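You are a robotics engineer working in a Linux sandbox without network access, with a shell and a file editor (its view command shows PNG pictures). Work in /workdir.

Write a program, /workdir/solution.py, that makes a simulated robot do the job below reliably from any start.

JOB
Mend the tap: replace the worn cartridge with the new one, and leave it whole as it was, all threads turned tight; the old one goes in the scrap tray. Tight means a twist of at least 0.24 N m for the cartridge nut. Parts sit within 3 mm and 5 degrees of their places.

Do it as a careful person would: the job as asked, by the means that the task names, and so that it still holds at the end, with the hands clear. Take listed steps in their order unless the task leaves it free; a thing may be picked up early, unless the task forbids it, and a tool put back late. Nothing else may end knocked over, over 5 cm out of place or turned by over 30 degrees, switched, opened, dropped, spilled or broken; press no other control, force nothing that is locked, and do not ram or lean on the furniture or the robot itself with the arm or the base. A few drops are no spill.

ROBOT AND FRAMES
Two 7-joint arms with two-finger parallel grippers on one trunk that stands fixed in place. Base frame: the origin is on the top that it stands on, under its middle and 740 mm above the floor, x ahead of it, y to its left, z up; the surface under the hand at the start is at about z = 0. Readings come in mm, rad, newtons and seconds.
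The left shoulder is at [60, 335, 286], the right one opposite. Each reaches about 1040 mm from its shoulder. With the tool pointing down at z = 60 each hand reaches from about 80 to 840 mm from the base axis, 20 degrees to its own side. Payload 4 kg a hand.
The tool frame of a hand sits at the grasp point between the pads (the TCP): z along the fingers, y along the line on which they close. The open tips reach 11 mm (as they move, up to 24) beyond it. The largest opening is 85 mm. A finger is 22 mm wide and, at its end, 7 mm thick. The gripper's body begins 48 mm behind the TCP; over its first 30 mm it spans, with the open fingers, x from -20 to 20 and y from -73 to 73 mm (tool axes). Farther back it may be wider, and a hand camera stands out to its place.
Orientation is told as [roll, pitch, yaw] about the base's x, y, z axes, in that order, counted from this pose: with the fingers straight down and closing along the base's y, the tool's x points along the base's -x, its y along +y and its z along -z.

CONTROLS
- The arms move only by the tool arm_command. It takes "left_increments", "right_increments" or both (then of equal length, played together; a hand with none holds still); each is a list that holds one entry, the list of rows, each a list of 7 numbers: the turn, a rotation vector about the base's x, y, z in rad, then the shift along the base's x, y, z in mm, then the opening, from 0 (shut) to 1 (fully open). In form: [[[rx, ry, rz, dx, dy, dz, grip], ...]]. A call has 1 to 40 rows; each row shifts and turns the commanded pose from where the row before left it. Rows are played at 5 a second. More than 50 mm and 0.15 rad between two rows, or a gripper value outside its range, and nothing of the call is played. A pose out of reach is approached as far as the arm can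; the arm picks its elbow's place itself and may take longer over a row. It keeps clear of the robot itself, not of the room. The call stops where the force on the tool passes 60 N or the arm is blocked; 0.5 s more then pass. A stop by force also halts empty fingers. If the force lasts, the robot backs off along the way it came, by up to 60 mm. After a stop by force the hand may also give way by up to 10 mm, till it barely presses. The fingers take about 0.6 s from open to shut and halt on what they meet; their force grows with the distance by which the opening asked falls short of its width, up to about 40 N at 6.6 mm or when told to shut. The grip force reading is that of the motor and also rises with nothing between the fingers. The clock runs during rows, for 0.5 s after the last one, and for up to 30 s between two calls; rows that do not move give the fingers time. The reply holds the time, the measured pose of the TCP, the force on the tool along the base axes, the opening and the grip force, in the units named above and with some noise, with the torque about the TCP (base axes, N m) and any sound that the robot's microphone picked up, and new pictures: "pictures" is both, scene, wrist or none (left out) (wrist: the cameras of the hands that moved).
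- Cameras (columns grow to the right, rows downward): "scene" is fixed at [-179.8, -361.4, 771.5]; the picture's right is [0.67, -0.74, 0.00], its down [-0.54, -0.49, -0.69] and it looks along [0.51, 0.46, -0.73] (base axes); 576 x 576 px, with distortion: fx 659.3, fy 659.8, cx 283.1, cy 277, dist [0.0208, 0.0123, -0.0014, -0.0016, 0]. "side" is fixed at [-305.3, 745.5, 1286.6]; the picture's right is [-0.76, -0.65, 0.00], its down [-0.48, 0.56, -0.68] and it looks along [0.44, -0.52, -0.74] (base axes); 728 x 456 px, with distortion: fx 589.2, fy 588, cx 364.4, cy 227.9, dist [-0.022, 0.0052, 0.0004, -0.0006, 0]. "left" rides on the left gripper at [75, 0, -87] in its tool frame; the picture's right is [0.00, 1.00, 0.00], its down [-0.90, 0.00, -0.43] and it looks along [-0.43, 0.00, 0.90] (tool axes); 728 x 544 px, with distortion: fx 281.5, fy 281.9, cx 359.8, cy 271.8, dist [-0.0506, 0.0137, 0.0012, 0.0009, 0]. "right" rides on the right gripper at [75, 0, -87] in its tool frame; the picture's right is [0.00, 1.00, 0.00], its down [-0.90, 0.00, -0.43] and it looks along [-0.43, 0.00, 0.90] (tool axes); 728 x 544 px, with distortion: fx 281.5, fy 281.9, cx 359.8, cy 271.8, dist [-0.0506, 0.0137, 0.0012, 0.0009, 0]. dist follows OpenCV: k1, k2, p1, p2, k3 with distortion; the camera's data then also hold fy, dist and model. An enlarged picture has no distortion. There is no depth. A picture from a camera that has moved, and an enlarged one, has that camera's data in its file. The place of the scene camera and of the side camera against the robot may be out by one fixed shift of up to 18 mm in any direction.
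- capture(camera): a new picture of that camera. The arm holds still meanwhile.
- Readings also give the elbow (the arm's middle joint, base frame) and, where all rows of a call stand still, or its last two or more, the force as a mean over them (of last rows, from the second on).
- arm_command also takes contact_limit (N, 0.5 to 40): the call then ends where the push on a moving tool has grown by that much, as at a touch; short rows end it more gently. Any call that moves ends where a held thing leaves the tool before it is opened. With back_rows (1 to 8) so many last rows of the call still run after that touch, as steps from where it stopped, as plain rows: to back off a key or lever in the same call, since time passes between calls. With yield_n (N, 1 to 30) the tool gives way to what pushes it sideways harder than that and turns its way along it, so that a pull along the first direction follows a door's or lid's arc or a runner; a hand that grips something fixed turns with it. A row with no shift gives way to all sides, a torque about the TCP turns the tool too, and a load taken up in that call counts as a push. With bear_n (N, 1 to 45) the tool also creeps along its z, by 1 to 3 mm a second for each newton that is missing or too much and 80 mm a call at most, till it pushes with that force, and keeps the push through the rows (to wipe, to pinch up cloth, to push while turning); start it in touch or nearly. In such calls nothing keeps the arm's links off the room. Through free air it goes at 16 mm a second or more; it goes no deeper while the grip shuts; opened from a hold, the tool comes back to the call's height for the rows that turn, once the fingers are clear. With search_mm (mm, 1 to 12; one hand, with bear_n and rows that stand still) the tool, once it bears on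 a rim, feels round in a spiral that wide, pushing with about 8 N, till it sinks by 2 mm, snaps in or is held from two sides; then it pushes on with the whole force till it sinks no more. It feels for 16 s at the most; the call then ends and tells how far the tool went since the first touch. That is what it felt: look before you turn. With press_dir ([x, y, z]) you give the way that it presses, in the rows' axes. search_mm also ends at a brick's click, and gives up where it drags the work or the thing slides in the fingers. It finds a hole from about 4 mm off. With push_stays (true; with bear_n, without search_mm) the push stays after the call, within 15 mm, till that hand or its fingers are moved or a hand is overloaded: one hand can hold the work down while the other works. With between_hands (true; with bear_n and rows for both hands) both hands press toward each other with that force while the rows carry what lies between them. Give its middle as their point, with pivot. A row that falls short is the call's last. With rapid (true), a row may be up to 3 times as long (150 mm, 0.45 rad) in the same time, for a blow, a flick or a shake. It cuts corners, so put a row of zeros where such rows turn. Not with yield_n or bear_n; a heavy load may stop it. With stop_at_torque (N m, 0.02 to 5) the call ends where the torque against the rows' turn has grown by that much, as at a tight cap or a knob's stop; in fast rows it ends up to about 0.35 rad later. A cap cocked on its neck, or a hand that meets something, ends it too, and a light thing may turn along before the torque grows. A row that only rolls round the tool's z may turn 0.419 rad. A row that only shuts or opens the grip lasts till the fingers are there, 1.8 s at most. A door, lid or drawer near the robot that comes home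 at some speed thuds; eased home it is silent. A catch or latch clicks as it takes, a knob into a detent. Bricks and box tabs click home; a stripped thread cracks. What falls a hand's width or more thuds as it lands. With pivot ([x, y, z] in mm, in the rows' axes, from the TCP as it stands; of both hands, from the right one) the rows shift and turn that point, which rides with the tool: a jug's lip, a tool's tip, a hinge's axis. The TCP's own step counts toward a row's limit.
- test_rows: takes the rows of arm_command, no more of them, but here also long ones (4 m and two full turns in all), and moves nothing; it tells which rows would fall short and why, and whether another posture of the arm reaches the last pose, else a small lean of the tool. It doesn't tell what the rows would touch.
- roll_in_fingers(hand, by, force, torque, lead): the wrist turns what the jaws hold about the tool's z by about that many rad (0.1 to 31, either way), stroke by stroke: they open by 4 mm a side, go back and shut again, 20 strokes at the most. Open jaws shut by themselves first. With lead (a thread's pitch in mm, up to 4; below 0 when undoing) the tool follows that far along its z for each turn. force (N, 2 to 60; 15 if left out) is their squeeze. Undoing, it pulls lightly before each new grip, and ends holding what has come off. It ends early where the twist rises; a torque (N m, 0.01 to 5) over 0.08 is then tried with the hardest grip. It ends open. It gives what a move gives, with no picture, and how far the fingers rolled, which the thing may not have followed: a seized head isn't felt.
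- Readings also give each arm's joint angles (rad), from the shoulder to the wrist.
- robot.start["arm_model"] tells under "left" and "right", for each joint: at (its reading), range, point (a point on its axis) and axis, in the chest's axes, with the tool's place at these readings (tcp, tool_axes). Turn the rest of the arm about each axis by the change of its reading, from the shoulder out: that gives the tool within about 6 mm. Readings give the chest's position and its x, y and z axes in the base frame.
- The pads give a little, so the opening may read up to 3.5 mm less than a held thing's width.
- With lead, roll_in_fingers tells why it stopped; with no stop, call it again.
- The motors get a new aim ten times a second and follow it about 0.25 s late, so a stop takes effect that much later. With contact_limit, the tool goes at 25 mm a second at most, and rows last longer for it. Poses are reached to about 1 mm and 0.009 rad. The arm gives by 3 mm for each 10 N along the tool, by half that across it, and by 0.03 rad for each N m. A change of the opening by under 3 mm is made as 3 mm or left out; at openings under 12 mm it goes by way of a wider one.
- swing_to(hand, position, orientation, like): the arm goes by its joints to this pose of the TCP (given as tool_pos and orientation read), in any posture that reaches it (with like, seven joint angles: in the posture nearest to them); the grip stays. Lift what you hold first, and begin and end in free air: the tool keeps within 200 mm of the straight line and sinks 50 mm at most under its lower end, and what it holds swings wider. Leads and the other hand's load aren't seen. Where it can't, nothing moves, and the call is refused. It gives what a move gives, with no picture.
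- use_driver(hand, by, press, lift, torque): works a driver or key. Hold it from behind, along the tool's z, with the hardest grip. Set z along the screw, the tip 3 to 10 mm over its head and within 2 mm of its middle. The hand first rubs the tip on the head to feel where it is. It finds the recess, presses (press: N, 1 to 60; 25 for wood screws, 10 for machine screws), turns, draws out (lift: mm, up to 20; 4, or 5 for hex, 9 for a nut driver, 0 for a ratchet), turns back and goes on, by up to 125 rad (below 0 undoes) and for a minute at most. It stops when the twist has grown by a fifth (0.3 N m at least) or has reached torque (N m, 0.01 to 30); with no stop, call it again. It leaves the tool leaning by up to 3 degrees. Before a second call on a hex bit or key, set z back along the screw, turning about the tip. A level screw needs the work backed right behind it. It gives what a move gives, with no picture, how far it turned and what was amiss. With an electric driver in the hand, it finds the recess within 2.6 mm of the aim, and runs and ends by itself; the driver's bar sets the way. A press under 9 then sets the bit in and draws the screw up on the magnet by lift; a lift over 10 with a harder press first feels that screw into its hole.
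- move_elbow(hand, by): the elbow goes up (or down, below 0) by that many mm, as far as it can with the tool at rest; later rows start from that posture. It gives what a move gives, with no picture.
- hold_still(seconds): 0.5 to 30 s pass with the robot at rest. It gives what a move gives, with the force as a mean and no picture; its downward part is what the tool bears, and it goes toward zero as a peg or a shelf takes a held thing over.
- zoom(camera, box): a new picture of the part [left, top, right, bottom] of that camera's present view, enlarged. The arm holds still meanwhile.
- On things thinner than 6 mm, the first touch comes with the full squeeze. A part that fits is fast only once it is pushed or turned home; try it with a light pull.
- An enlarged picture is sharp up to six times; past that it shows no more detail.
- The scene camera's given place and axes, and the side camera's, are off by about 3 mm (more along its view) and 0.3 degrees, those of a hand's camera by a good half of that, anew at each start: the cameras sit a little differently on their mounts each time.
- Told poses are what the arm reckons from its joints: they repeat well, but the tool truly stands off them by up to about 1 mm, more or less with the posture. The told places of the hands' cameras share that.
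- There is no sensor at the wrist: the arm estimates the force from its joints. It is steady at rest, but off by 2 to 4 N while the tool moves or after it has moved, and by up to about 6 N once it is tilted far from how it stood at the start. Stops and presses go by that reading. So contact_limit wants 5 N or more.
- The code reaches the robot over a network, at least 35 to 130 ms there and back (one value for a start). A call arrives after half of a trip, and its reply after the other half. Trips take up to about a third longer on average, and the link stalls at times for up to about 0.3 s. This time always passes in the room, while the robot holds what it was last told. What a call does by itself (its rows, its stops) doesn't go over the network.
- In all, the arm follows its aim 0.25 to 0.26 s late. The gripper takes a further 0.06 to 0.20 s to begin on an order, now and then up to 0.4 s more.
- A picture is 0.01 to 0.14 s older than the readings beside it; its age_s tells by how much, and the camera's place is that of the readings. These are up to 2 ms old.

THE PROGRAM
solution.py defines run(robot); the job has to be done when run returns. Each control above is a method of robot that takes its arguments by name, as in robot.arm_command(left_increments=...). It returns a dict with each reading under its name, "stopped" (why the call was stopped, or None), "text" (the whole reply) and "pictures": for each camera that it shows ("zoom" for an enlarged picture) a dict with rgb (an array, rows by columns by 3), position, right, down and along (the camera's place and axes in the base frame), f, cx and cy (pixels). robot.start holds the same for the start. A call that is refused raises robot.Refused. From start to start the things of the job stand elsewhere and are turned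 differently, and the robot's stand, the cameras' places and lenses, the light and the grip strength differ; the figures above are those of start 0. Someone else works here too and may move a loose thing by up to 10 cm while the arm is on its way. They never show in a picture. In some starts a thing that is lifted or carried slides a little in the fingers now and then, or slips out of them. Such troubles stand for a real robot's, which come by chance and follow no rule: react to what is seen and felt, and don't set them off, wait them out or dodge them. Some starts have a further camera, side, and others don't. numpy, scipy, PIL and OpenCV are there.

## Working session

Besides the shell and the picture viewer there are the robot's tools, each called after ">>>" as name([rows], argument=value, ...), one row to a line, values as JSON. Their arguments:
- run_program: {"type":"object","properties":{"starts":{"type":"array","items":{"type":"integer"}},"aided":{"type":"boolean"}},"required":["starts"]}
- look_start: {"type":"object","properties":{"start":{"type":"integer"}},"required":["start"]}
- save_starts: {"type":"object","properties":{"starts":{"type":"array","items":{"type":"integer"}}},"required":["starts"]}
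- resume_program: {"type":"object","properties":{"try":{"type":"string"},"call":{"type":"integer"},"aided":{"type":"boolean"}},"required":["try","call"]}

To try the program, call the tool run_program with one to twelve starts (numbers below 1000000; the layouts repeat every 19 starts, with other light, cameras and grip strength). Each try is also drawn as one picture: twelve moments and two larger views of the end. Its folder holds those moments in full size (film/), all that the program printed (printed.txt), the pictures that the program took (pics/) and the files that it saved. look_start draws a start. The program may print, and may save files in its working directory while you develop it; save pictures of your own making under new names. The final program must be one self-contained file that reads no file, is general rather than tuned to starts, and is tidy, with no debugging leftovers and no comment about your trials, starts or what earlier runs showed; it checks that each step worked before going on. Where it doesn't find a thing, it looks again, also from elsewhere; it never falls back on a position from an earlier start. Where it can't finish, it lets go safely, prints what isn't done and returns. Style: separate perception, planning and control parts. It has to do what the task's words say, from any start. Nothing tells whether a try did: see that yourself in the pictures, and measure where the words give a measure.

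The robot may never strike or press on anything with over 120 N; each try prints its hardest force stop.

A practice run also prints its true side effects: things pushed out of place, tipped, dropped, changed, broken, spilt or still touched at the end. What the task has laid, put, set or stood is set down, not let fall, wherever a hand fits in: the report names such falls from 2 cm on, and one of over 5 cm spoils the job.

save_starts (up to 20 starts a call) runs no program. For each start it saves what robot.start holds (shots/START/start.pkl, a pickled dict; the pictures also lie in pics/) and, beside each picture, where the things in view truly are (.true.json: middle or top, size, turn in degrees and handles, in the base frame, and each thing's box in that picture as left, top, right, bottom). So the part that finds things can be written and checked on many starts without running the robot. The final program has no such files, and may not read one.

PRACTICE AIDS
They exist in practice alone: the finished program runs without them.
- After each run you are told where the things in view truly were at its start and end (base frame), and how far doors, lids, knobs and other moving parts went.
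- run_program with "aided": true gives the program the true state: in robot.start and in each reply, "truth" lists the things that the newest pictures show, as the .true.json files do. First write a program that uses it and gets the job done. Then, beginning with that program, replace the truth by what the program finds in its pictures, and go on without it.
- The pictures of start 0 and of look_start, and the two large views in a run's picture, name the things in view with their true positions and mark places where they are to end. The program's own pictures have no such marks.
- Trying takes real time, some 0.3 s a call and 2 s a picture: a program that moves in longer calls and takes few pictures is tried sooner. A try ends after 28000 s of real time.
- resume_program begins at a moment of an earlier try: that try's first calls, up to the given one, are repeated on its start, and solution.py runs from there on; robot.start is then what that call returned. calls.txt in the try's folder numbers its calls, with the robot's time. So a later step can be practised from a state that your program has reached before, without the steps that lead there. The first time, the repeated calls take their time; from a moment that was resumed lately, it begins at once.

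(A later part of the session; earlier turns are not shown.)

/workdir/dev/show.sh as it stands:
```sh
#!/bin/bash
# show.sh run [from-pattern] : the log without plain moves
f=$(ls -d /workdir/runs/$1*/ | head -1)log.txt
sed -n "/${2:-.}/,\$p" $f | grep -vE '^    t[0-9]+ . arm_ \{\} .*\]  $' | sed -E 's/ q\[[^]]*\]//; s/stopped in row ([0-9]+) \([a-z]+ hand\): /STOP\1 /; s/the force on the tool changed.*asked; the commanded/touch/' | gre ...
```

>>> run_program(starts=[27,22,10,11,31,13,14,15,16,18,23,21])

```text
start 27: the program ran to its end; ended at 425 s after 252 calls; force stops 0; side effects: none; picture: runs/028_start27/film.png
truly, at the start (base frame, mm): new cartridge middle [250.0, -147.0, 17.0], turned -138.0 degrees; dome cover middle [240.0, 71.0, 134.0], turned -135.0 degrees; tap lever middle [218.0, 93.0, 160.0], turned -135.0 degrees; scrap top [84.0, 164.0, 4.0], turned -114.0 degrees; leaflet middle [623.0, -31.0, 133.0], turned -141.0 degrees
truly, at the end (base frame, mm): new cartridge middle [248.0, -149.0, 18.0], turned -136.0 degrees; cartridge nut middle [300.0, 251.0, 8.0], turned -150.0 degrees; dome cover middle [380.0, 210.0, 9.0], turned -150.0 degrees; tap lever middle [477.0, 139.0, 16.0], turned 149.0 degrees; worn cartridge middle [83.0, 165.0, 38.0], turned -117.0 degrees; scrap top [84.0, 164.0, 4.0], turned -114.0 degrees; pine offcut middle [226.0, -424.0, 10.0], turned -136.0 degrees; leaflet middle [623.0, -31.0, 133.0], turned -141.0 degrees
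Could not put in the new cartridge: there is no way to take hold of the new cartridge.
real 936s cpu 51s calls 171

start 22: the program ran to its end; ended at 2690 s after 1574 calls; force stops 0; side effects: none; picture: runs/028_start22/film.png
truly, at the start (base frame, mm): new cartridge middle [441.0, -275.0, 34.0], turned 19.0 degrees; dome cover middle [354.0, -184.0, 134.0], turned -45.0 degrees; tap lever middle [331.0, -206.0, 160.0], turned -45.0 degrees; scrap top [264.0, -486.0, 4.0], turned -63.0 degrees; scrap tray middle [264.0, -486.0, 15.0], turned -63.0 degrees; leaflet middle [390.0, 123.0, 133.0], turned -31.0 degrees
truly, at the end (base frame, mm): new cartridge middle [354.0, -184.0, 121.0], turned -44.0 degrees; cartridge nut middle [533.0, -464.0, 8.0], turned 120.0 degrees; dome cover middle [613.0, -184.0, 9.0], turned -120.0 degrees; tap lever middle [382.0, -405.0, 16.0], turned -90.0 degrees; worn cartridge middle [261.0, -489.0, 38.0], turned 164.0 degrees; scrap top [264.0, -486.0, 4.0], turned -63.0 degrees; leaflet middle [390.0, 123.0, 133.0], turned -31.0 degrees; scrap tray middle [264.0, -486.0, 15.0], turned -63.0 degrees
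Could not screw the nut tight: it did not work in 10 tries.
real 4714s cpu 67s calls 1345

start 10: the program ran to its end; ended at 486 s after 321 calls; force stops 0; side effects: none; picture: runs/028_start10/film.png
truly, at the start (base frame, mm): new cartridge middle [347.0, 77.0, 34.0], turned -86.0 degrees; dome cover middle [320.0, 220.0, 134.0], turned -90.0 degrees; tap lever middle [289.0, 220.0, 160.0], turned -90.0 degrees; scrap top [44.0, 169.0, 4.0], turned -79.0 degrees; leaflet middle [606.0, 405.0, 133.0], turned -100.0 degrees
truly, at the end (base frame, mm): new cartridge middle [320.0, 220.0, 121.0], turned -88.0 degrees; dome cover middle [320.0, 220.0, 134.0], turned -91.0 degrees; tap lever middle [289.0, 220.0, 160.0], turned -89.0 degrees; worn cartridge middle [32.0, 165.0, 38.0], turned -122.0 degrees; scrap top [44.0, 169.0, 4.0], turned -79.0 degrees; leaflet middle [606.0, 405.0, 133.0], turned -100.0 degrees; scrap tray middle [44.0, 169.0, 15.0], turned -79.0 degrees
The tap is mended.
real 1008s cpu 26s calls 238

start 11: the program ran to its end; ended at 359 s after 259 calls; force stops 0; side effects: none; picture: runs/028_start11/film.png
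truly, at the start (base frame, mm): new cartridge middle [290.0, -115.0, 34.0], turned -21.0 degrees; dome cover middle [270.0, 70.0, 134.0], turned -90.0 degrees; tap lever middle [239.0, 70.0, 160.0], turned -90.0 degrees; scrap top [39.0, -166.0, 4.0], turned -113.0 degrees; leaflet middle [514.0, 272.0, 133.0], turned -80.0 degrees
truly, at the end (base frame, mm): new cartridge middle [270.0, 70.0, 121.0], turned -93.0 degrees; cartridge nut middle [105.0, 49.0, 8.0], turned -60.0 degrees; dome cover middle [450.0, -109.0, 9.0], turned -150.0 degrees; tap lever middle [196.0, -163.0, 16.0], turned -151.0 degrees; worn cartridge middle [50.0, -143.0, 38.0], turned -116.0 degrees; scrap top [39.0, -166.0, 4.0], turned -113.0 degrees; scrap tray middle [39.0, -166.0, 15.0], turned -113.0 degrees
Could not screw the nut tight: there is no way to take hold of the cartridge nut.
real 801s cpu 29s calls 176

start 31: the program ran to its end; ended at 1456 s after 873 calls; force stops 0; side effects: none; picture: runs/028_start31/film.png
truly, at the start (base frame, mm): new cartridge middle [262.0, 59.0, 34.0], turned 15.0 degrees; dome cover middle [270.0, 270.0, 134.0], turned -90.0 degrees; tap lever middle [239.0, 270.0, 160.0], turned -90.0 degrees; scrap top [2.0, 151.0, 4.0], turned -55.0 degrees; leaflet middle [557.0, 454.0, 133.0], turned -105.0 degrees; pine offcut middle [610.0, -90.0, 10.0], turned -91.0 degrees
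truly, at the end (base frame, mm): new cartridge middle [270.0, 270.0, 121.0], turned -88.0 degrees; dome cover middle [270.0, 270.0, 134.0], turned 26.0 degrees; tap lever middle [239.0, 270.0, 160.0], turned -90.0 degrees; worn cartridge middle [3.0, 151.0, 38.0], turned 170.0 degrees; scrap top [2.0, 151.0, 4.0], turned -55.0 degrees; leaflet middle [557.0, 454.0, 133.0], turned -105.0 degrees; scrap tray middle [2.0, 151.0, 15.0], turned -55.0 degrees
The tap is mended.
real 2634s cpu 81s calls 659

start 13: the program ran to its end; ended at 558 s after 365 calls; force stops 0; side effects: none; picture: runs/028_start13/film.png
truly, at the start (base frame, mm): new cartridge middle [448.0, -128.0, 34.0], turned 133.0 degrees; dome cover middle [320.0, 120.0, 134.0], turned -90.0 degrees; tap lever middle [289.0, 120.0, 160.0], turned -90.0 degrees; scrap top [171.0, -95.0, 4.0], turned -68.0 degrees; leaflet middle [578.0, 324.0, 133.0], turned -81.0 degrees; scrap tray middle [171.0, -95.0, 15.0], turned -68.0 degrees
truly, at the end (base frame, mm): new cartridge middle [320.0, 120.0, 121.0], turned -89.0 degrees; cartridge nut middle [320.0, 120.0, 130.0], turned -114.0 degrees; dome cover middle [320.0, 120.0, 134.0], turned 64.0 degrees; tap lever middle [289.0, 121.0, 160.0], turned -91.0 degrees; worn cartridge middle [171.0, -98.0, 38.0], turned -110.0 degrees; scrap top [171.0, -95.0, 4.0], turned -68.0 degrees; leaflet middle [578.0, 324.0, 133.0], turned -81.0 degrees; scrap tray middle [171.0, -95.0, 15.0], turned -68.0 degrees
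The tap is mended.
real 1061s cpu 34s calls 256

start 14: the program ran to its end; ended at 435 s after 267 calls; force stops 0; side effects: none; picture: runs/028_start14/film.png
truly, at the start (base frame, mm): new cartridge middle [465.0, -266.0, 34.0], turned 57.0 degrees; dome cover middle [354.0, -184.0, 134.0], turned -45.0 degrees; tap lever middle [331.0, -206.0, 160.0], turned -45.0 degrees; scrap top [241.0, -477.0, 4.0], turned -41.0 degrees; leaflet middle [413.0, 130.0, 133.0], turned -49.0 degrees; scrap tray middle [241.0, -477.0, 15.0], turned -41.0 degrees
truly, at the end (base frame, mm): new cartridge middle [354.0, -184.0, 121.0], turned -43.0 degrees; cartridge nut middle [354.0, -184.0, 130.0], turned -70.0 degrees; dome cover middle [613.0, -164.0, 9.0], turned -118.0 degrees; tap lever middle [422.0, -384.0, 16.0], turned -91.0 degrees; worn cartridge middle [261.0, -493.0, 38.0], turned -38.0 degrees; scrap top [241.0, -477.0, 4.0], turned -41.0 degrees; leaflet middle [413.0, 130.0, 133.0], turned -49.0 degrees; scrap tray middle [241.0, -477.0, 15.0], turned -41.0 degrees
Could not push on the dome cover: it did not work in 10 tries.
real 946s cpu 41s calls 198

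start 15: the program ran to its end; ended at 2624 s after 1542 calls; force stops 0; side effects: none; picture: runs/028_start15/film.png
truly, at the start (base frame, mm): new cartridge middle [230.0, -42.0, 34.0], turned 134.0 degrees; dome cover middle [320.0, 120.0, 134.0], turned -90.0 degrees; tap lever middle [289.0, 120.0, 160.0], turned -90.0 degrees; scrap top [112.0, -113.0, 4.0], turned -75.0 degrees; leaflet middle [581.0, 312.0, 133.0], turned -93.0 degrees; pine offcut middle [660.0, -240.0, 10.0], turned -91.0 degrees
truly, at the end (base frame, mm): new cartridge middle [320.0, 121.0, 121.0], turned -90.0 degrees; cartridge nut middle [548.0, 16.0, 17.0], turned -33.0 degrees; dome cover middle [260.0, -138.0, 9.0], turned -90.0 degrees; tap lever middle [380.0, 351.0, 16.0], turned 180.0 degrees; worn cartridge middle [111.0, -114.0, 38.0], turned -120.0 degrees; scrap top [112.0, -113.0, 4.0], turned -75.0 degrees; leaflet middle [581.0, 312.0, 133.0], turned -93.0 degrees; pine offcut middle [660.0, -240.0, 10.0], turned -91.0 degrees
Could not screw the nut tight: there is no way to take hold of the cartridge nut.
real 4637s cpu 82s calls 1289

start 16: the program ran to its end; ended at 483 s after 331 calls; force stops 0; side effects: none; picture: runs/028_start16/film.png
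truly, at the start (base frame, mm): new cartridge middle [318.0, -118.0, 34.0], turned 51.0 degrees; dome cover middle [320.0, 20.0, 134.0], turned -90.0 degrees; tap lever middle [289.0, 20.0, 160.0], turned -90.0 degrees; scrap top [89.0, -145.0, 4.0], turned -90.0 degrees; leaflet middle [615.0, 228.0, 133.0], turned -101.0 degrees
truly, at the end (base frame, mm): new cartridge middle [320.0, 20.0, 121.0], turned -92.0 degrees; cartridge nut middle [320.0, 20.0, 130.0], turned -125.0 degrees; dome cover middle [320.0, 20.0, 134.0], turned -90.0 degrees; tap lever middle [289.0, 20.0, 160.0], turned -90.0 degrees; worn cartridge middle [86.0, -147.0, 38.0], turned -137.0 degrees; scrap top [89.0, -145.0, 4.0], turned -90.0 degrees; scrap tray middle [89.0, -145.0, 15.0], turned -90.0 degrees; leaflet middle [615.0, 228.0, 133.0], turned -101.0 degrees
The tap is mended.
real 1025s cpu 31s calls 246

start 18: the program ran to its end; ended at 4025 s after 2165 calls; force stops 0; side effects: none; picture: runs/028_start18/film.png
truly, at the start (base frame, mm): new cartridge middle [327.0, -347.0, 34.0], turned 169.0 degrees; dome cover middle [354.0, -184.0, 134.0], turned -45.0 degrees; tap lever middle [331.0, -206.0, 160.0], turned -45.0 degrees; scrap top [238.0, -447.0, 4.0], turned -6.0 degrees; scrap tray middle [238.0, -447.0, 15.0], turned -6.0 degrees; leaflet middle [382.0, 136.0, 133.0], turned -35.0 degrees
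truly, at the end (base frame, mm): new cartridge middle [354.0, -184.0, 121.0], turned -43.0 degrees; cartridge nut middle [480.0, -340.0, 8.0], turned -2.0 degrees; dome cover middle [633.0, -183.0, 9.0], turned -90.0 degrees; tap lever middle [422.0, -384.0, 16.0], turned -90.0 degrees; worn cartridge middle [239.0, -448.0, 38.0], turned -94.0 degrees; scrap top [238.0, -447.0, 4.0], turned -6.0 degrees; scrap tray middle [238.0, -447.0, 15.0], turned -6.0 degrees; leaflet middle [382.0, 136.0, 133.0], turned -35.0 degrees
Could not screw the nut tight: it did not work in 10 tries.
real 6701s cpu 319s calls 1522

start 23: the program ran to its end; ended at 323 s after 221 calls; force stops 0; side effects: none; picture: runs/028_start23/film.png
truly, at the start (base frame, mm): new cartridge middle [499.0, -266.0, 34.0], turned 74.0 degrees; dome cover middle [270.0, -30.0, 134.0], turned -90.0 degrees; tap lever middle [239.0, -30.0, 160.0], turned -90.0 degrees; scrap top [53.0, -142.0, 4.0], turned -105.0 degrees; leaflet middle [582.0, 164.0, 133.0], turned -79.0 degrees
truly, at the end (base frame, mm): new cartridge middle [499.0, -266.0, 34.0], turned 74.0 degrees; dome cover middle [270.0, -30.0, 134.0], turned -90.0 degrees; tap lever middle [255.0, 163.0, 16.0], turned -29.0 degrees; worn cartridge middle [270.0, -30.0, 121.0], turned -90.0 degrees; scrap top [53.0, -142.0, 4.0], turned -105.0 degrees; scrap tray middle [53.0, -142.0, 15.0], turned -105.0 degrees; leaflet middle [582.0, 164.0, 133.0], turned -79.0 degrees
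Could not take off the dome cover: it did not work in 10 tries.
real 624s cpu 27s calls 113

start 21: the program ran to its end; ended at 875 s after 564 calls; force stops 0; side effects: none; picture: runs/028_start21/film.png
truly, at the start (base frame, mm): new cartridge middle [555.0, -47.0, 34.0], turned 108.0 degrees; dome cover middle [320.0, 120.0, 134.0], turned -90.0 degrees; tap lever middle [289.0, 120.0, 160.0], turned -90.0 degrees; scrap top [188.0, -75.0, 4.0], turned -111.0 degrees; scrap tray middle [188.0, -75.0, 15.0], turned -111.0 degrees
truly, at the end (base frame, mm): new cartridge middle [320.0, 120.0, 121.0], turned -89.0 degrees; dome cover middle [320.0, 120.0, 134.0], turned 180.0 degrees; tap lever middle [289.0, 120.0, 160.0], turned -91.0 degrees; worn cartridge middle [188.0, -75.0, 38.0], turned -20.0 degrees; scrap top [188.0, -75.0, 4.0], turned -111.0 degrees; scrap tray middle [188.0, -75.0, 15.0], turned -111.0 degrees; leaflet middle [650.0, 306.0, 133.0], turned -85.0 degrees
The tap is mended.
real 1635s cpu 46s calls 435
```

```bash
cd /workdir; for s in 27 22 11 31 13 14 15 18 23 21; do echo "--- $s: $(grep -o "survey ('[a-z]*'" runs/028_start$s/log.txt)"; grep -E "^Trying|^Letting|^==|^Could|heard: [a-z, ]*(thud|crack)" runs/028_start$s/log.txt | sed -E 's/ done \(.*\) call/ call/; s/^    (t[0-9]+).*(heard.*)/\1 \2/; s/; the commanded.*//' | cut -c1-110 | uniq -c | head -22; done
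```

```text
--- 27: survey ('right'
      1 == step 0 call 49 t=61
      1 == step 1 call 70 t=92
      1 == step 2 call 91 t=120
      1 == step 3 call 156 t=238
      1 == step 4 call 178 t=263
      1 Trying again: the new cartridge can't be put there as it is held.
      1 Letting go where it is: the new cartridge can't be put there as it is held.
      1 Trying again: the new cartridge can't be put there as it is held.
      1 Letting go where it is: the new cartridge can't be put there as it is held.
      1 Trying again: the new cartridge can't be put there as it is held.
      1 Letting go where it is: the new cartridge can't be put there as it is held.
      1 Could not put in the new cartridge: there is no way to take hold of the new cartridge.
--- 22: survey ('right'
      1 == step 0 call 48 t=51
      1 == step 1 call 69 t=79
      1 == step 2 call 90 t=107
      1 == step 3 call 155 t=220
      1 == step 4 call 177 t=250
      1 == step 5 call 199 t=284
      1 Trying again: the cartridge nut has slipped out of the fingers.
      1 Could not screw the nut tight: it did not work in 10 tries.
--- 11: survey ('left'
      1 == step 0 call 49 t=55
      1 == step 1 call 70 t=82
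      1 == step 2 call 91 t=109
      1 == step 3 call 156 t=216
      1 == step 4 call 178 t=242
      1 Trying again: the new cartridge stopped 2.0 mm short of its seat.
      1 == step 5 call 227 t=304
      1 Trying again: the fingers did not close on the cartridge nut as they should.
      1 Could not screw the nut tight: there is no way to take hold of the cartridge nut.
--- 31: survey ('right'
      1 == step 0 call 48 t=58
      1 == step 1 call 69 t=90
      1 == step 2 call 90 t=119
      1 == step 3 call 156 t=237
      1 Trying again: the worn cartridge keeps sliding in the fingers.
      1 == step 4 call 205 t=293
      1 == step 5 call 229 t=325
      1 Trying again: the cartridge nut is not where it was.
      1 Trying again: the cartridge nut was not found.
      1 == step 6 call 818 t=1374
      1 == step 7 call 847 t=1420
      1 == step 8 call 872 t=1454
--- 13: survey ('left'
      1 == step 0 call 48 t=53
      1 == step 1 call 66 t=77
      1 == step 2 call 87 t=104
      1 == step 3 call 150 t=212
      1 == step 4 call 172 t=239
      1 == step 5 call 196 t=270
      1 == step 6 call 265 t=392
      1 Trying again: the dome cover is not where it was.
      1 == step 7 call 341 t=526
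      1 == step 8 call 364 t=556
--- 14: survey ('right'
      1 == step 0 call 49 t=64
      1 == step 1 call 71 t=94
      1 == step 2 call 92 t=121
      1 == step 3 call 152 t=233
      1 == step 4 call 174 t=263
      1 == step 5 call 196 t=293
      1 == step 6 call 266 t=417
      1 Could not push on the dome cover: it did not work in 10 tries.
--- 15: survey ('left'
      1 == step 0 call 50 t=62
      1 == step 1 call 72 t=92
      1 == step 2 call 93 t=120
      1 Trying again: the cartridge nut has slipped out of the fingers.
      1 == step 3 call 178 t=265
      1 == step 4 call 201 t=293
      1 == step 5 call 223 t=323
      1 Trying again: the cartridge nut is not in its seat.
      1 t2522 heard: thud']
      1 Trying again: the cartridge nut has slipped out of the fingers.
      1 Could not screw the nut tight: there is no way to take hold of the cartridge nut.
--- 18: survey ('right'
      1 == step 0 call 48 t=52
      1 == step 1 call 69 t=80
      1 == step 2 call 90 t=108
      1 == step 3 call 155 t=222
      1 == step 4 call 177 t=252
      1 == step 5 call 199 t=282
      1 Trying again: the cartridge nut has slipped out of the fingers.
      1 Trying again: the cartridge nut stopped 7.0 mm short of its seat.
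      1 t2521 heard: thud']
      1 Trying again: the cartridge nut has slipped out of the fingers.
      9 Trying again: the cartridge nut was not found.
      1 Could not screw the nut tight: it did not work in 10 tries.
--- 23: survey ('right'
      1 == step 0 call 50 t=65
      1 == step 1 call 70 t=93
     10 Trying again: the dome cover is not where it was.
      1 Could not take off the dome cover: it did not work in 10 tries.
--- 21: survey ('right'
      1 == step 0 call 47 t=57
      1 == step 1 call 68 t=84
      1 Trying again: the dome cover is not where it was.
      1 == step 2 call 106 t=136
      1 == step 3 call 172 t=254
      1 == step 4 call 193 t=281
      1 Trying again: the new cartridge is not in its seat.
      1 == step 5 call 258 t=370
      1 Trying again: the cartridge nut stopped 5.8 mm short of its seat.
      1 == step 6 call 514 t=804
      1 == step 7 call 541 t=842
      1 == step 8 call 563 t=873
```

```bash
cd /workdir; dev/show.sh 028_start22 "step 5 done" 210 | head -60
```

```text
== step 5 done (put in the new cartridge) call 199 t=284
  grasp ('NUT', ('w34 p0 c0.0', '(532.18 -464.50 29.37|y-179.6 t0.0)')) [0.5s]
  #22 standing NUT (532.02 -464.48 0.00|y60.4 t0.0) s=0.73  [0.2s]
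    t293 r arm_ {'contact_limit': 9} (532.30 -465.02 29.26|y-179.3 t0.0) w49.6 F[-2.3 -1.8 -0.4]  
  #23 held NUT (532.33 -465.50 61.05|y0.4 t0.6) s=0.74 moved [ 0.53  0.21 -1.3 ] [ 0.05 -0.7   0.11] [0.3s]
  #24 held NUT (352.48 -184.66 145.47|y45.0 t0.1) s=0.78 moved [0.01 0.06 1.63] [ 0.04  0.1  -0.28] [0.3s]
    t310 r arm_ {'contact_limit': 6} (352.40 -184.48 156.65|y-135.0 t0.5) w34.0 F[-1.3  0.7 -1.6] STOP14 touch 
  lower_to 4.26 (352.86 -184.55 126.26|y44.9 t0.3) [6.3s]
  #25 near NUT (353.09 -184.14 126.66|y44.4 t0.1) s=0.90  [0.2s]
  grasp ('NUT', ('w34 p0 c0.0', '(352.37 -184.69 155.63|y-135.4 t0.0)')) [0.3s]
  #26 standing NUT (353.09 -184.30 126.26|y44.5 t0.0) s=0.89  [0.2s]
    t320 r arm_ {'contact_limit': 9} (352.27 -184.16 155.69|y-135.7 t0.0) w50.0 F[-1.8 -1.5 -0.6]  
    t338 r arm_ {'stop_at_torque': 0.5} (352.55 -184.77 155.09|y104.3 t0.3) w34.0 F[-1.6 -1.7 -1.9]  
    t353 r arm_ {'stop_at_torque': 0.5} (352.14 -184.06 154.49|y104.0 t0.4) w34.0 F[-3.7  1.6 -2.7]  
    t368 r arm_ {'stop_at_torque': 0.5} (352.24 -184.77 153.59|y103.5 t0.1) w34.0 F[-1.3  3.1 -1. ]  
    t384 r arm_ {'stop_at_torque': 0.5} (352.74 -185.46 153.29|y102.9 t0.3) w34.0 F[ 1.2 -3.2 -1.7]  
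    t396 r arm_ {'stop_at_torque': 0.5} (352.77 -184.61 153.20|y-150.8 t0.6) w34.0 F[-1.6  1.5 -0.6] STOP17 the torque grew by the amount asked; the commanded pose is now the m 
    t404 r arm_ {'stop_at_torque': 0.5} (351.83 -184.43 153.19|y-34.9 t0.5) w34.0 F[-0.5  0.   2.6] STOP3 the torque grew by the amount asked; the commanded pose is now the me 
  #27 standing NUT (350.84 -183.69 126.26|y85.1 t0.0) s=0.65  [0.2s]
  #28 near NUT (351.63 -184.23 123.46|y25.2 t0.6) s=0.82  [0.1s]
  grasp ('NUT', ('w34 p0 c0.0', '(351.88 -184.36 152.83|y145.2 t0.6)')) [0.4s]
  #29 near NUT (353.36 -185.41 123.63|y25.3 t1.0) s=0.79  [0.1s]
    t417 r arm_ {'contact_limit': 9} (353.14 -185.10 153.61|y145.0 t1.0) w50.0 F[-3.7 -1.6 -2.8]  
    t433 r arm_ {'contact_limit': 9} (352.55 -184.59 153.20|y-34.4 t0.2) w34.0 F[-1.2 -1.2 -2.2] STOP4 touch  
    t450 r arm_ {'contact_limit': 9} (353.65 -185.29 154.70|y-34.2 t0.5) w34.0 F[-1.  -2.7 -1.9] STOP3 touch  
    t467 r arm_ {'contact_limit': 9} (352.65 -184.79 155.50|y-34.1 t0.1) w34.0 F[-2.2 -1.7 -2.4] STOP4 touch  
    t485 r arm_ {'contact_limit': 9} (352.45 -184.70 155.40|y-34.0 t0.3) w34.0 F[-1.6 -0.3 -2.2] STOP3 touch  
    t504 r arm_ {'contact_limit': 9} (352.25 -184.40 163.30|y-34.0 t0.1) w34.0 F[-1.6 -0.5 -0.9]  
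  #30 held NUT (352.37 -184.57 193.32|y-153.9 t0.9) s=0.64 moved [-0.01  0.19  1.06] [ 0.08 -0.62 -0.32] [0.3s]
  #31 held NUT (532.91 -465.03 13.17|y30.0 t0.0) s=0.76 moved [ 0.09  0.08 -0.15] [ 0.06  0.07 -0.02] [0.3s]
    t520 r arm_ {'contact_limit': 6} (532.27 -464.05 30.96|y149.8 t0.8) w34.0 F[-2.   1.5 -0.5] STOP7 touch  
  lower_to 1.17 (532.61 -464.53 1.17|y30.0 t0.0) [4.0s]
  #32 standing NUT (532.18 -464.13 0.00|y29.7 t0.0) s=0.78  [0.2s]
  grasp ('NUT', ('w34 p0 c0.0', '(532.18 -464.13 29.37|y149.7 t0.0)')) [0.2s]
  #33 standing NUT (532.07 -464.24 0.00|y29.6 t0.0) s=0.78  [0.2s]
    t528 r arm_ {'contact_limit': 9} (531.40 -464.17 29.44|y149.5 t0.0) w50.0 F[-2.5 -0.1  1.6]  
  #34 held NUT (531.91 -465.33 61.07|y29.5 t0.5) s=0.71 moved [ 0.45  0.2  -0.8 ] [ 0.03 -0.59 -0.  ] [0.3s]
  #35 held NUT (352.63 -184.41 147.69|y44.6 t0.0) s=0.76 moved [-0.02  0.05  0.02] [ 0.01  0.07 -0.2 ] [0.3s]
    t545 r arm_ {'contact_limit': 6} (351.97 -184.47 154.53|y164.8 t0.4) w34.0 F[-0.2 -0.9 -1.7] STOP14 touch 
  lower_to 4.18 (352.94 -185.06 126.18|y44.6 t0.0) [5.3s]
  #36 near NUT (353.10 -185.26 126.47|y44.6 t0.2) s=0.89  [0.1s]
  grasp ('NUT', ('w34 p0 c0.0', '(352.37 -184.69 155.55|y-135.4 t0.0)')) [0.3s]
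  #37 standing NUT (352.94 -184.39 126.18|y44.6 t0.0) s=0.89  [0.2s]
    t555 r arm_ {'contact_limit': 9} (352.30 -184.48 155.83|y-135.3 t0.2) w50.0 F[ 0.7  0.9 -0.6]  
    t564 r move {'by': 300} (352.81 -185.31 155.63|y-15.6 t0.1) w50.0 F[-1.3 -1.3 -1.8]  ['right hand out of reach, approached as far as the arm can: row 1']
    t575 r arm_ {'stop_at_torque': 0.5} (352.60 -183.71 155.12|y104.5 t0.5) w34.0 F[-4.6  1.1 -1.2]  
    t590 r arm_ {'stop_at_torque': 0.5} (352.70 -184.51 155.03|y104.0 t0.5) w34.0 F[-2.   3.  -1.4]  
    t606 r arm_ {'stop_at_torque': 0.5} (352.70 -184.32 154.82|y103.9 t0.1) w34.0 F[-4.3  1.6  0.6]  
    t622 r arm_ {'stop_at_torque': 0.5} (352.69 -185.12 154.12|y103.8 t0.0) w34.0 F[ 0.5 -1.5 -3.1]  
    t635 r arm_ {'stop_at_torque': 0.5} (352.25 -184.28 154.62|y-147.8 t0.3) w34.0 F[-2.9 -0.3 -1.2] STOP16 the torque grew by the amount asked; the commanded pose is now the m 
    t644 r arm_ {'stop_at_torque': 0.5} (352.18 -184.64 153.92|y-34.8 t0.3) w34.0 F[-2.8 -3.1  0.8] STOP4 the torque grew by the amount asked; the commanded pose is now the me 
  #38 standing NUT (351.06 -183.75 126.18|y85.4 t0.0) s=0.67  [0.2s]
  #39 near NUT (351.67 -184.39 123.69|y25.2 t0.8) s=0.82  [0.1s]
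  grasp ('NUT', ('w34 p0 c0.0', '(352.06 -184.23 153.06|y145.2 t0.8)')) [0.4s]
  #40 near NUT (353.24 -185.42 123.88|y25.6 t0.7) s=0.81  [0.1s]
    t658 r arm_ {'contact_limit': 9} (353.42 -185.58 153.10|y145.7 t0.4) w50.0 F[-3.1 -0.2  0.6]  
    t674 r arm_ {'contact_limit': 9} (352.39 -184.52 153.60|y-34.1 t0.5) w34.0 F[ 0.5 -2.4 -1.6] STOP5 touch  
    t691 r arm_ {'contact_limit': 9} (352.88 -184.92 154.90|y-33.8 t0.2) w34.0 F[-1.3 -2.4 -2.1] STOP4 touch  
    t709 r arm_ {'contact_limit': 9} (352.18 -184.42 155.50|y-34.1 t0.2) w34.0 F[-3.3 -0.3 -2.3] STOP4 touch  
    t727 r arm_ {'contact_limit': 9} (352.47 -184.72 156.80|y-34.0 t0.6) w34.0 F[-3.3 -1.9 -1. ] STOP4 touch  
```

```bash
cd /workdir; dev/show.sh 028_start23 "step 1 done" 210 | head -12; dev/show.sh 028_start21 "step 1 done" 210 | head -8;  dev/show.sh 028_start13 "step 6 done" 210 | head -24; dev/show.sh 028_start14 "step 6 done" 210 | head -14; dev/show.sh 028_start11 "step 4 done" 210 | head -44
```

```text
== step 1 done (take off the lever) call 70 t=93
  grasp ('DOME', ('w48 p0 c0.0', '(270.10 -30.18 150.56|y-127.5 t0.0)')) [0.4s]
  #6 standing DOME (267.34 -32.14 125.20|y-0.0 t0.0) s=0.34  [0.1s]
Trying again: the dome cover is not where it was.
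  #7 anyhow DOME (270.00 -30.35 124.90|y0.6 t0.8) s=0.65  [0.6s]
  grasp ('DOME', ('w48 p0 c0.0', '(270.00 -30.35 150.56|y-126.9 t0.0)')) [0.4s]
  #8 standing DOME (267.30 -32.31 125.20|y0.6 t0.0) s=0.34  [0.1s]
Trying again: the dome cover is not where it was.
  #9 anyhow DOME (269.96 -30.29 124.84|y90.1 t0.6) s=0.66  [0.6s]
  grasp ('DOME', ('w48 p0 c0.0', '(269.96 -30.29 150.56|y-127.4 t0.0)')) [0.4s]
  #10 standing DOME (267.35 -32.21 125.20|y90.1 t0.0) s=0.35  [0.1s]
Trying again: the dome cover is not where it was.
== step 1 done (take off the lever) call 68 t=84
  grasp ('DOME', ('w48 p0 c0.0', '(320.16 119.57 150.56|y-127.5 t0.0)')) [0.8s]
  #6 standing DOME (317.11 120.49 125.20|y-0.1 t0.0) s=0.30  [0.1s]
Trying again: the dome cover is not where it was.
  #7 anyhow DOME (320.38 119.90 124.44|y90.1 t0.7) s=0.68  [0.6s]
  grasp ('DOME', ('w48 p0 c0.0', '(320.38 119.90 150.56|y-112.4 t0.0)')) [0.8s]
    t109 r move {'by': 300} (319.92 118.70 264.52|y18.2 t0.2) w85.0 F[ 0.2 -0.3 -0.5]  ['right hand out of reach, approached as far as the arm can: row 1']
  #8 standing DOME (320.04 119.70 125.20|y90.3 t0.0) s=0.73  [0.1s]
== step 6 done (screw the nut tight) call 265 t=392
  grasp ('DOME', ('w48 p0 c0.0', '(518.44 -40.00 25.36|y67.5 t0.0)')) [0.3s]
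  #30 standing DOME (524.41 -43.78 0.00|y-30.0 t0.0) s=0.00  [0.1s]
Trying again: the dome cover is not where it was.
  #31 anyhow DOME (498.38 -72.26 27.63|y114.4 t111.1) s=0.02  [2.1s]
    t451 l move {'by': 300} (187.56 -89.94 148.84|y-30.8 t0.2) w85.0 F[-0.3 -0.1 -1.9]  ['left hand out of reach, approached as far as the arm can: row 1']
  #32 anyhow DOME (166.00 -100.57 18.49|y152.1 t144.1) s=0.17  [2.1s]
    t465 l move {'by': 300} (187.96 -89.77 149.21|y-139.1 t0.0) w85.0 F[-1.1  1.1 -2.2]  ['left hand out of reach, approached as far as the arm can: row 1']
  #33 anyhow DOME (472.10 -123.95 -0.23|y180.0 t0.1) s=0.77  [0.5s]
  grasp ('DOME', ('w48 p0 c0.0', '(472.10 -123.95 25.36|y37.5 t0.0)')) [1.7s]
  #34 standing DOME (472.19 -123.99 0.00|y179.9 t0.0) s=0.85  [0.1s]
    t494 l arm_ {'contact_limit': 9} (472.42 -124.28 25.34|y37.8 t0.5) w64.3 F[-1.4  0.   0.6]  
  #35 held DOME (471.49 -124.38 61.03|y178.9 t0.2) s=0.73 moved [ 0.38 -0.08 -0.74] [-0.01  0.37  1.1 ] [0.2s]
  #36 held DOME (316.97 119.46 146.91|y0.2 t0.2) s=0.77 moved [ 0.04 -0.    0.03] [-0.    0.12  0.17] [0.2s]
    t513 l arm_ {'contact_limit': 6} (318.45 119.44 151.95|y-142.5 t0.9) w48.0 F[-4.6  1.9 -0.6] STOP12 touch  
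  lower_to 2.01 (318.73 119.82 127.21|y0.3 t0.0) [4.2s]
    t521 l arm_ {'contact_limit': 6} (318.74 119.04 168.93|y-179.4 t0.3) w22.1 F[-1.9  0.3  1.6]  
    t524 l arm_ {'contact_limit': 22} (318.74 119.74 168.13|y-179.4 t0.1) w17.6 F[-2.6  3.2  2.5] STOP10 touch  ['heard: snap']
  #37 standing DOME (318.78 119.96 125.20|y0.2 t0.0) s=0.76  [0.1s]
== step 7 done (push on the dome cover) call 341 t=526
  grasp ('LEVER', ('w45 p0 c0.0', '(378.97 320.16 26.79|y127.3 t0.0)')) [0.1s]
  #38 standing LEVER (378.76 320.39 0.00|y-60.4 t0.0) s=0.66  [0.4s]
    t534 l arm_ {'contact_limit': 9} (378.36 321.24 26.58|y126.9 t0.0) w60.8 F[-2.8 -1.2 -0.9]  
  #39 held LEVER (379.55 319.97 61.25|y-59.9 t0.2) s=0.80 moved [ 0.46 -0.07 -0.61] [-0.02 -0.35 -0.46] [0.3s]
== step 6 done (screw the nut tight) call 266 t=417
  grasp ('DOME', ('w48 p0 c0.0', '(612.99 -164.03 25.36|y127.5 t0.0)')) [0.3s]
  grasp ('DOME', ('w48 p0 c0.0', '(612.99 -164.03 25.36|y67.5 t0.0)')) [0.9s]
  grasp ('DOME', ('w48 p0 c0.0', '(612.99 -164.03 25.36|y112.5 t0.0)')) [1.2s]
  grasp ('DOME', ('w48 p0 c0.0', '(612.99 -164.03 25.36|y142.5 t0.0)')) [0.7s]
  grasp ('DOME', ('w48 p0 c0.0', '(612.99 -164.03 25.36|y97.5 t0.0)')) [1.1s]
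  grasp ('DOME', ('w48 p0 c0.0', '(612.99 -164.03 25.36|y82.5 t0.0)')) [1.1s]
  grasp ('DOME', ('w48 p0 c0.0', '(612.99 -164.03 25.36|y52.5 t0.0)')) [1.2s]
  grasp ('DOME', ('w48 p0 c0.0', '(612.99 -164.03 25.36|y-82.5 t0.0)')) [1.2s]
  grasp ('DOME', ('w48 p0 c0.0', '(612.99 -164.03 25.36|y-52.5 t0.0)')) [1.2s]
  grasp ('DOME', ('w48 p0 c0.0', '(612.99 -164.03 25.36|y-67.5 t0.0)')) [1.2s]
Could not push on the dome cover: it did not work in 10 tries.
Not done: push on the dome cover; push on the lever.
real 946s cpu 41s calls 198
== step 4 done (put the worn cartridge in the scrap tray) call 178 t=242
  grasp ('NEW', ('w24 p0 c0.0', '(290.31 -115.95 64.95|y119.4 t0.0)')) [0.2s]
  #18 standing NEW (290.41 -116.02 0.00|y67.6 t0.0) s=0.66  [0.2s]
    t249 l arm_ {'contact_limit': 9} (290.84 -115.81 64.83|y120.1 t0.1) w39.3 F[3.6 1.4 1.9]  
  #19 held NEW (289.70 -115.34 59.24|y63.0 t0.5) s=0.70 moved [-0.64 -0.03  0.33] [ 0.05 -0.52  4.59] [0.3s]
  #20 held NEW (271.11 68.57 132.92|y0.3 t0.4) s=0.70 moved [-0.04 -0.03  0.2 ] [ 0.06  0.34 -0.28] [0.3s]
    t265 l arm_ {'contact_limit': 6} (270.41 69.51 155.07|y56.3 t0.6) w23.7 F[1.1 1.3 0.7] STOP24 touch  
  lower_to 2.01 (270.10 69.85 89.01|y-0.4 t0.0) [8.0s]
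Trying again: the new cartridge stopped 2.0 mm short of its seat.
  #21 held NEW (250.04 -110.86 11.61|y60.3 t0.0) s=0.71 moved [ 0.03  0.01 -0.16] [ 0.05 -0.26 -0.18] [0.2s]
    t275 l arm_ {'contact_limit': 6} (250.17 -111.41 65.52|y116.3 t0.4) w23.7 F[0.3 1.6 4.4]  
  lower_to -0.39 (250.30 -111.59 -0.39|y59.8 t0.0) [3.4s]
  #22 standing NEW (251.05 -112.28 -0.00|y63.4 t0.0) s=0.67  [0.2s]
  grasp ('NEW', ('w24 p0 c0.0', '(251.05 -112.28 64.95|y115.9 t0.0)')) [0.1s]
  #23 standing NEW (250.72 -112.24 -0.00|y63.3 t0.0) s=0.66  [0.2s]
    t283 l arm_ {'contact_limit': 9} (251.08 -112.28 64.94|y115.8 t0.1) w39.3 F[2.3 0.9 0.2]  
  #24 held NEW (249.74 -111.67 60.11|y66.0 t0.8) s=0.70 moved [-0.53 -0.08  0.66] [ 0.06 -0.5  -2.7 ] [0.2s]
  #25 held NEW (270.69 68.36 133.62|y0.9 t0.0) s=0.70 moved [ 0.15 -0.04 -0.28] [ 0.06  0.17 -0.69] [0.5s]
    t300 l arm_ {'contact_limit': 6} (269.97 69.64 150.94|y48.8 t0.2) w23.7 F[1.1 1.2 4.8]  
  lower_to -0.68 (270.24 69.79 86.32|y0.1 t0.2) [8.4s]
  #26 near NEW (269.51 68.72 87.08|y-0.9 t0.3) s=0.69  [0.1s]
== step 5 done (put in the new cartridge) call 227 t=304
  grasp ('NUT', ('w34 p0 c0.0', '(150.11 9.38 29.37|y150.0 t0.0)')) [0.1s]
  #27 standing NUT (150.23 9.32 0.00|y30.0 t0.0) s=0.76  [0.2s]
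    t313 l arm_ {'contact_limit': 9} (150.19 9.62 29.48|y150.2 t0.2) w50.4 F[2.6 1.2 1.1]  
Trying again: the fingers did not close on the cartridge nut as they should.
  #28 anyhow NUT (136.34 32.74 28.95|y154.5 t66.2) s=0.14  [2.5s]
  #29 anyhow NUT (104.98 47.73 0.35|y90.0 t0.5) s=0.77  [0.4s]
  grasp ('NUT', None) [0.1s]
  grasp ('NUT', None) [0.2s]
Could not screw the nut tight: there is no way to take hold of the cartridge nut.
Not done: screw the nut tight; push on the dome cover; push on the lever.
real 801s cpu 29s calls 176
```

```bash
cd /workdir; echo 27; dev/show.sh 028_start27 "step 4 done" 170 | grep -v " move {" | head -24; echo 31; dev/show.sh 028_start31 "step 3 done" 170 | grep -v " move {" | head -22;  echo; grep -B4 -A12 "not where it was" runs/028_start31/log.txt | grep -v "^    t" | cut -c1-150; echo 21; dev/show.sh 028_start21 "step 4 done" 170 | grep -v " move {" | head -34
```

```text
27
== step 4 done (put the worn cartridge in the scrap tray) call 178 t=263
  grasp ('NEW', None) [0.1s]
  grasp ('NEW', ('w9 p90 c0.6', '(273.16 -167.14 35.94|y-47.3 t171.9)')) [1.3s]
  #19 near NEW (227.05 -122.07 15.23|y-43.7 t89.3) s=0.61  [0.1s]
    t274 r arm_ {'contact_limit': 9} (273.17 -167.46 35.10|y-47.7 t169.5) w25.2 F[0.6 0.9 2.1]  
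  #20 held NEW (226.73 -122.30 75.89|y-46.3 t89.9) s=0.59 moved [ 0.08 -0.12 -0.19] [ 0.   0.5 -0.8] [0.2s]
Trying again: the new cartridge can't be put there as it is held.
Letting go where it is: the new cartridge can't be put there as it is held.
    t292 r arm_ {'contact_limit': 7} (274.06 -167.71 35.44|y-47.7 t169.5) w8.8 F[-0.8  0.3  1.4]  
  #21 anyhow NEW (226.89 -121.25 17.46|y-47.6 t90.4) s=0.61  [3.6s]
  grasp ('NEW', None) [0.0s]
  grasp ('NEW', ('w24 p90 c0.5', '(260.71 -156.92 37.03|y-47.7 t177.0)')) [1.1s]
  #22 near NEW (227.25 -121.75 15.05|y-47.8 t89.1) s=0.62  [0.1s]
    t324 r arm_ {'contact_limit': 9} (261.87 -157.10 36.99|y-47.8 t176.3) w40.4 F[-0.3 -0.1  1.9]  
  #23 held NEW (227.85 -122.90 76.20|y-47.0 t92.5) s=0.59 moved [-0.86 -0.18  1.13] [-0.01  3.1  -0.4 ] [0.2s]
Trying again: the new cartridge can't be put there as it is held.
Letting go where it is: the new cartridge can't be put there as it is held.
    t344 r arm_ {'contact_limit': 7} (261.41 -156.44 39.79|y-47.8 t176.3) w23.6 F[-0.7 -0.5  1.1]  
  #24 anyhow NEW (223.13 -125.10 17.75|y136.4 t90.3) s=0.62  [3.7s]
  grasp ('NEW', None) [0.0s]
  grasp ('NEW', ('w24 p90 c0.5', '(257.36 -160.30 37.44|y-46.9 t177.3)')) [1.1s]
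  #25 near NEW (223.76 -125.63 15.19|y124.9 t89.1) s=0.61  [0.1s]
    t376 r arm_ {'contact_limit': 9} (257.42 -160.62 36.36|y-47.1 t2.1) w40.0 F[0.4 0.4 1.1]  
  #26 held NEW (224.58 -126.60 76.67|y153.6 t92.1) s=0.62 moved [-0.54 -0.08  1.03] [ 0.03  2.91 -0.55] [0.2s]
31
== step 3 done (unscrew the nut) call 156 t=237
  grasp ('WORN', ('w24 p0 c0.0', '(269.71 269.60 151.95|y-112.7 t0.0)')) [0.4s]
  #15 standing WORN (269.55 269.83 87.00|y-3.0 t0.0) s=0.63  [0.2s]
    t246 r arm_ {'contact_limit': 9} (269.34 269.65 152.06|y-115.3 t0.1) w40.3 F[ 0.9  1.4 -1. ]  
  #16 held WORN (269.02 268.27 146.81|y-1.8 t0.7) s=0.64 moved [-1.15 -0.12  1.29] [-0.05 -0.7  -1.18] [0.3s]
Trying again: the worn cartridge keeps sliding in the fingers.
  #17 held WORN (329.84 -130.00 10.96|y-23.8 t0.3) s=0.63 moved [-0.16 -0.04  2.04] [ 0.07 -0.36 -6.66] [0.3s]
  #18 held WORN (329.76 -130.93 11.56|y-29.6 t0.1) s=0.64 moved [-0.16 -0.01  0.34] [ 0.02 -0.01 -0.02] [0.3s]
    t264 r arm_ {'contact_limit': 6} (329.45 -129.87 67.32|y-150.3 t1.3) w23.6 F[1.3 0.  1.6]  
  lower_to -1.34 (328.90 -129.73 -1.34|y-30.0 t0.0) [2.7s]
  #19 standing WORN (330.47 -129.60 -0.00|y-29.5 t0.0) s=0.61  [0.2s]
  grasp ('WORN', ('w24 p0 c0.0', '(330.47 -129.60 64.95|y-127.0 t0.0)')) [0.6s]
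  #20 standing WORN (330.10 -129.34 -0.00|y-30.4 t0.0) s=0.61  [0.2s]
    t274 r arm_ {'contact_limit': 9} (330.37 -129.98 65.04|y-127.9 t0.0) w39.1 F[ 2.2  1.1 -0.4]  
  #21 held WORN (329.20 -130.92 59.27|y-27.4 t1.0) s=0.67 moved [-0.68 -0.06  1.3 ] [-0.03 -1.09 -2.96] [0.3s]
  #22 held WORN (1.94 151.22 16.42|y-100.8 t0.0) s=0.70 moved [ 0.23 -0.04 -0.37] [ 0.03 -0.04 -0.3 ] [0.3s]
    t290 r arm_ {'contact_limit': 6} (2.34 150.63 68.31|y158.4 t1.4) w23.6 F[0.5 0.4 1.3] STOP8 touch  
  lower_to -0.88 (1.95 151.34 3.12|y-100.8 t0.0) [3.5s]
  #23 standing WORN (2.60 151.14 4.00|y-100.8 t0.0) s=0.65  [0.3s]
== step 4 done (put the worn cartridge in the scrap tray) call 205 t=293
  grasp ('NEW', ('w24 p0 c0.0', '(261.45 58.59 64.95|y-81.5 t0.0)')) [0.3s]
  #24 standing NEW (261.22 59.05 -0.00|y103.8 t0.0) s=0.66  [0.3s]

  grasp ('NUT', ('w34 p0 c0.0', '(449.09 -90.41 29.37|y-120.2 t0.0)')) [0.2s]
  #29 standing NUT (454.16 -81.94 0.00|y34.3 t0.0) s=0.00  [0.2s]
Trying again: the cartridge nut is not where it was.
  #30 anyhow NUT (416.62 -106.88 19.62|y35.5 t76.3) s=0.00  [2.5s]
21
== step 4 done (put the worn cartridge in the scrap tray) call 193 t=281
  grasp ('NEW', None) [1.8s]
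  grasp ('NEW', ('w24 p30 c0.0', '(546.53 -47.17 62.41|y-3.8 t150.0)')) [1.7s]
  #20 standing NEW (555.29 -47.61 -0.00|y-162.9 t0.0) s=0.67  [0.2s]
    t293 r arm_ {'contact_limit': 9} (545.80 -47.13 62.97|y-5.4 t150.3) w39.8 F[-0.2  1.1  2. ]  
  #21 held NEW (560.47 -47.95 58.11|y-164.7 t1.6) s=0.64 moved [-3.54 -0.1   3.13] [-0.02 -1.4   2.08] [0.3s]
  #22 held NEW (480.95 99.07 12.07|y150.2 t0.0) s=0.65 moved [-0.12 -0.01  0.21] [ 0.01 -0.08 -0.32] [0.3s]
    t307 r arm_ {'contact_limit': 6} (472.38 109.98 63.14|y-51.3 t151.3) w24.2 F[ 0.5 -0.2  2.9]  
  lower_to -1.33 (480.16 99.71 -1.33|y149.7 t0.0) [2.8s]
  #23 standing NEW (478.31 102.12 -0.00|y150.9 t0.0) s=0.70  [0.3s]
  grasp ('NEW', ('w24 p0 c0.0', '(478.31 102.12 64.95|y-81.6 t0.0)')) [0.2s]
  #24 standing NEW (478.35 102.02 -0.00|y156.1 t0.0) s=0.69  [0.2s]
    t317 r arm_ {'contact_limit': 9} (479.07 101.98 64.86|y-76.2 t0.1) w40.6 F[0.5 0.7 0.9]  
  #25 held NEW (478.92 101.05 58.78|y158.8 t0.9) s=0.70 moved [-0.53 -0.11  0.93] [-0.13 -0.83 -2.84] [0.3s]
  #26 held NEW (319.82 119.52 131.90|y-1.8 t0.5) s=0.70 moved [-0.06 -0.02  0.26] [-0.11  0.21  1.63] [0.3s]
    t337 r arm_ {'contact_limit': 6} (319.32 120.53 151.94|y125.9 t0.7) w24.2 F[-0.2 -0.3  1.3]  
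  lower_to -1.71 (319.76 120.62 85.29|y-0.1 t0.0) [7.7s]
  #27 near NEW (320.52 119.58 86.74|y-5.0 t0.3) s=0.71  [0.1s]
Trying again: the new cartridge is not in its seat.
  grasp ('NEW', ('w24 p0 c0.0', '(320.29 119.34 151.69|y-117.5 t0.3)')) [0.1s]
  #28 near NEW (320.37 119.82 87.01|y-6.1 t0.2) s=0.69  [0.1s]
    t352 r arm_ {'contact_limit': 9} (319.47 119.10 151.75|y-118.8 t0.3) w40.6 F[-0.1  0.5  1.5]  
  #29 held NEW (319.40 118.86 146.15|y-1.6 t0.5) s=0.68 moved [-0.86 -0.08  0.73] [-0.19 -0.33 -4.6 ] [0.2s]
  #30 held NEW (320.56 120.04 132.62|y-2.0 t0.1) s=0.69 moved [-0.04 -0.07  0.11] [-0.4   0.09  2.26] [0.3s]
    t366 r arm_ {'contact_limit': 6} (320.72 119.80 152.31|y-114.9 t0.3) w24.2 F[-0.4  0.5  2.2]  
  lower_to -1.18 (320.15 119.31 85.82|y0.1 t0.0) [7.9s]
  #31 near NEW (320.73 119.93 86.75|y-1.7 t0.2) s=0.68  [0.1s]
== step 5 done (put in the new cartridge) call 258 t=370
  grasp ('NUT', ('w34 p0 c0.0', '(460.36 -280.37 29.37|y179.9 t0.0)')) [0.2s]
  #32 standing NUT (460.60 -280.68 0.00|y-0.1 t0.0) s=0.79  [0.2s]
    t379 r arm_ {'contact_limit': 9} (460.43 -280.43 30.14|y179.6 t0.0) w50.3 F[ 0.3 -0.3  1.3]  
  #33 held NUT (460.66 -280.45 59.38|y-60.4 t0.3) s=0.73 moved [-0.3  -0.14  0.07] [-0.04 -0.5   0.16] [0.3s]
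  #34 held NUT (320.19 119.60 147.46|y0.6 t0.0) s=0.75 moved [ 0.2  -0.08 -0.32] [-0.02  0.12 -0.24] [0.3s]
    t397 r arm_ {'contact_limit': 6} (320.54 120.41 154.95|y-119.6 t0.0) w33.9 F[0.9 0.5 1. ] STOP14 touch 
```

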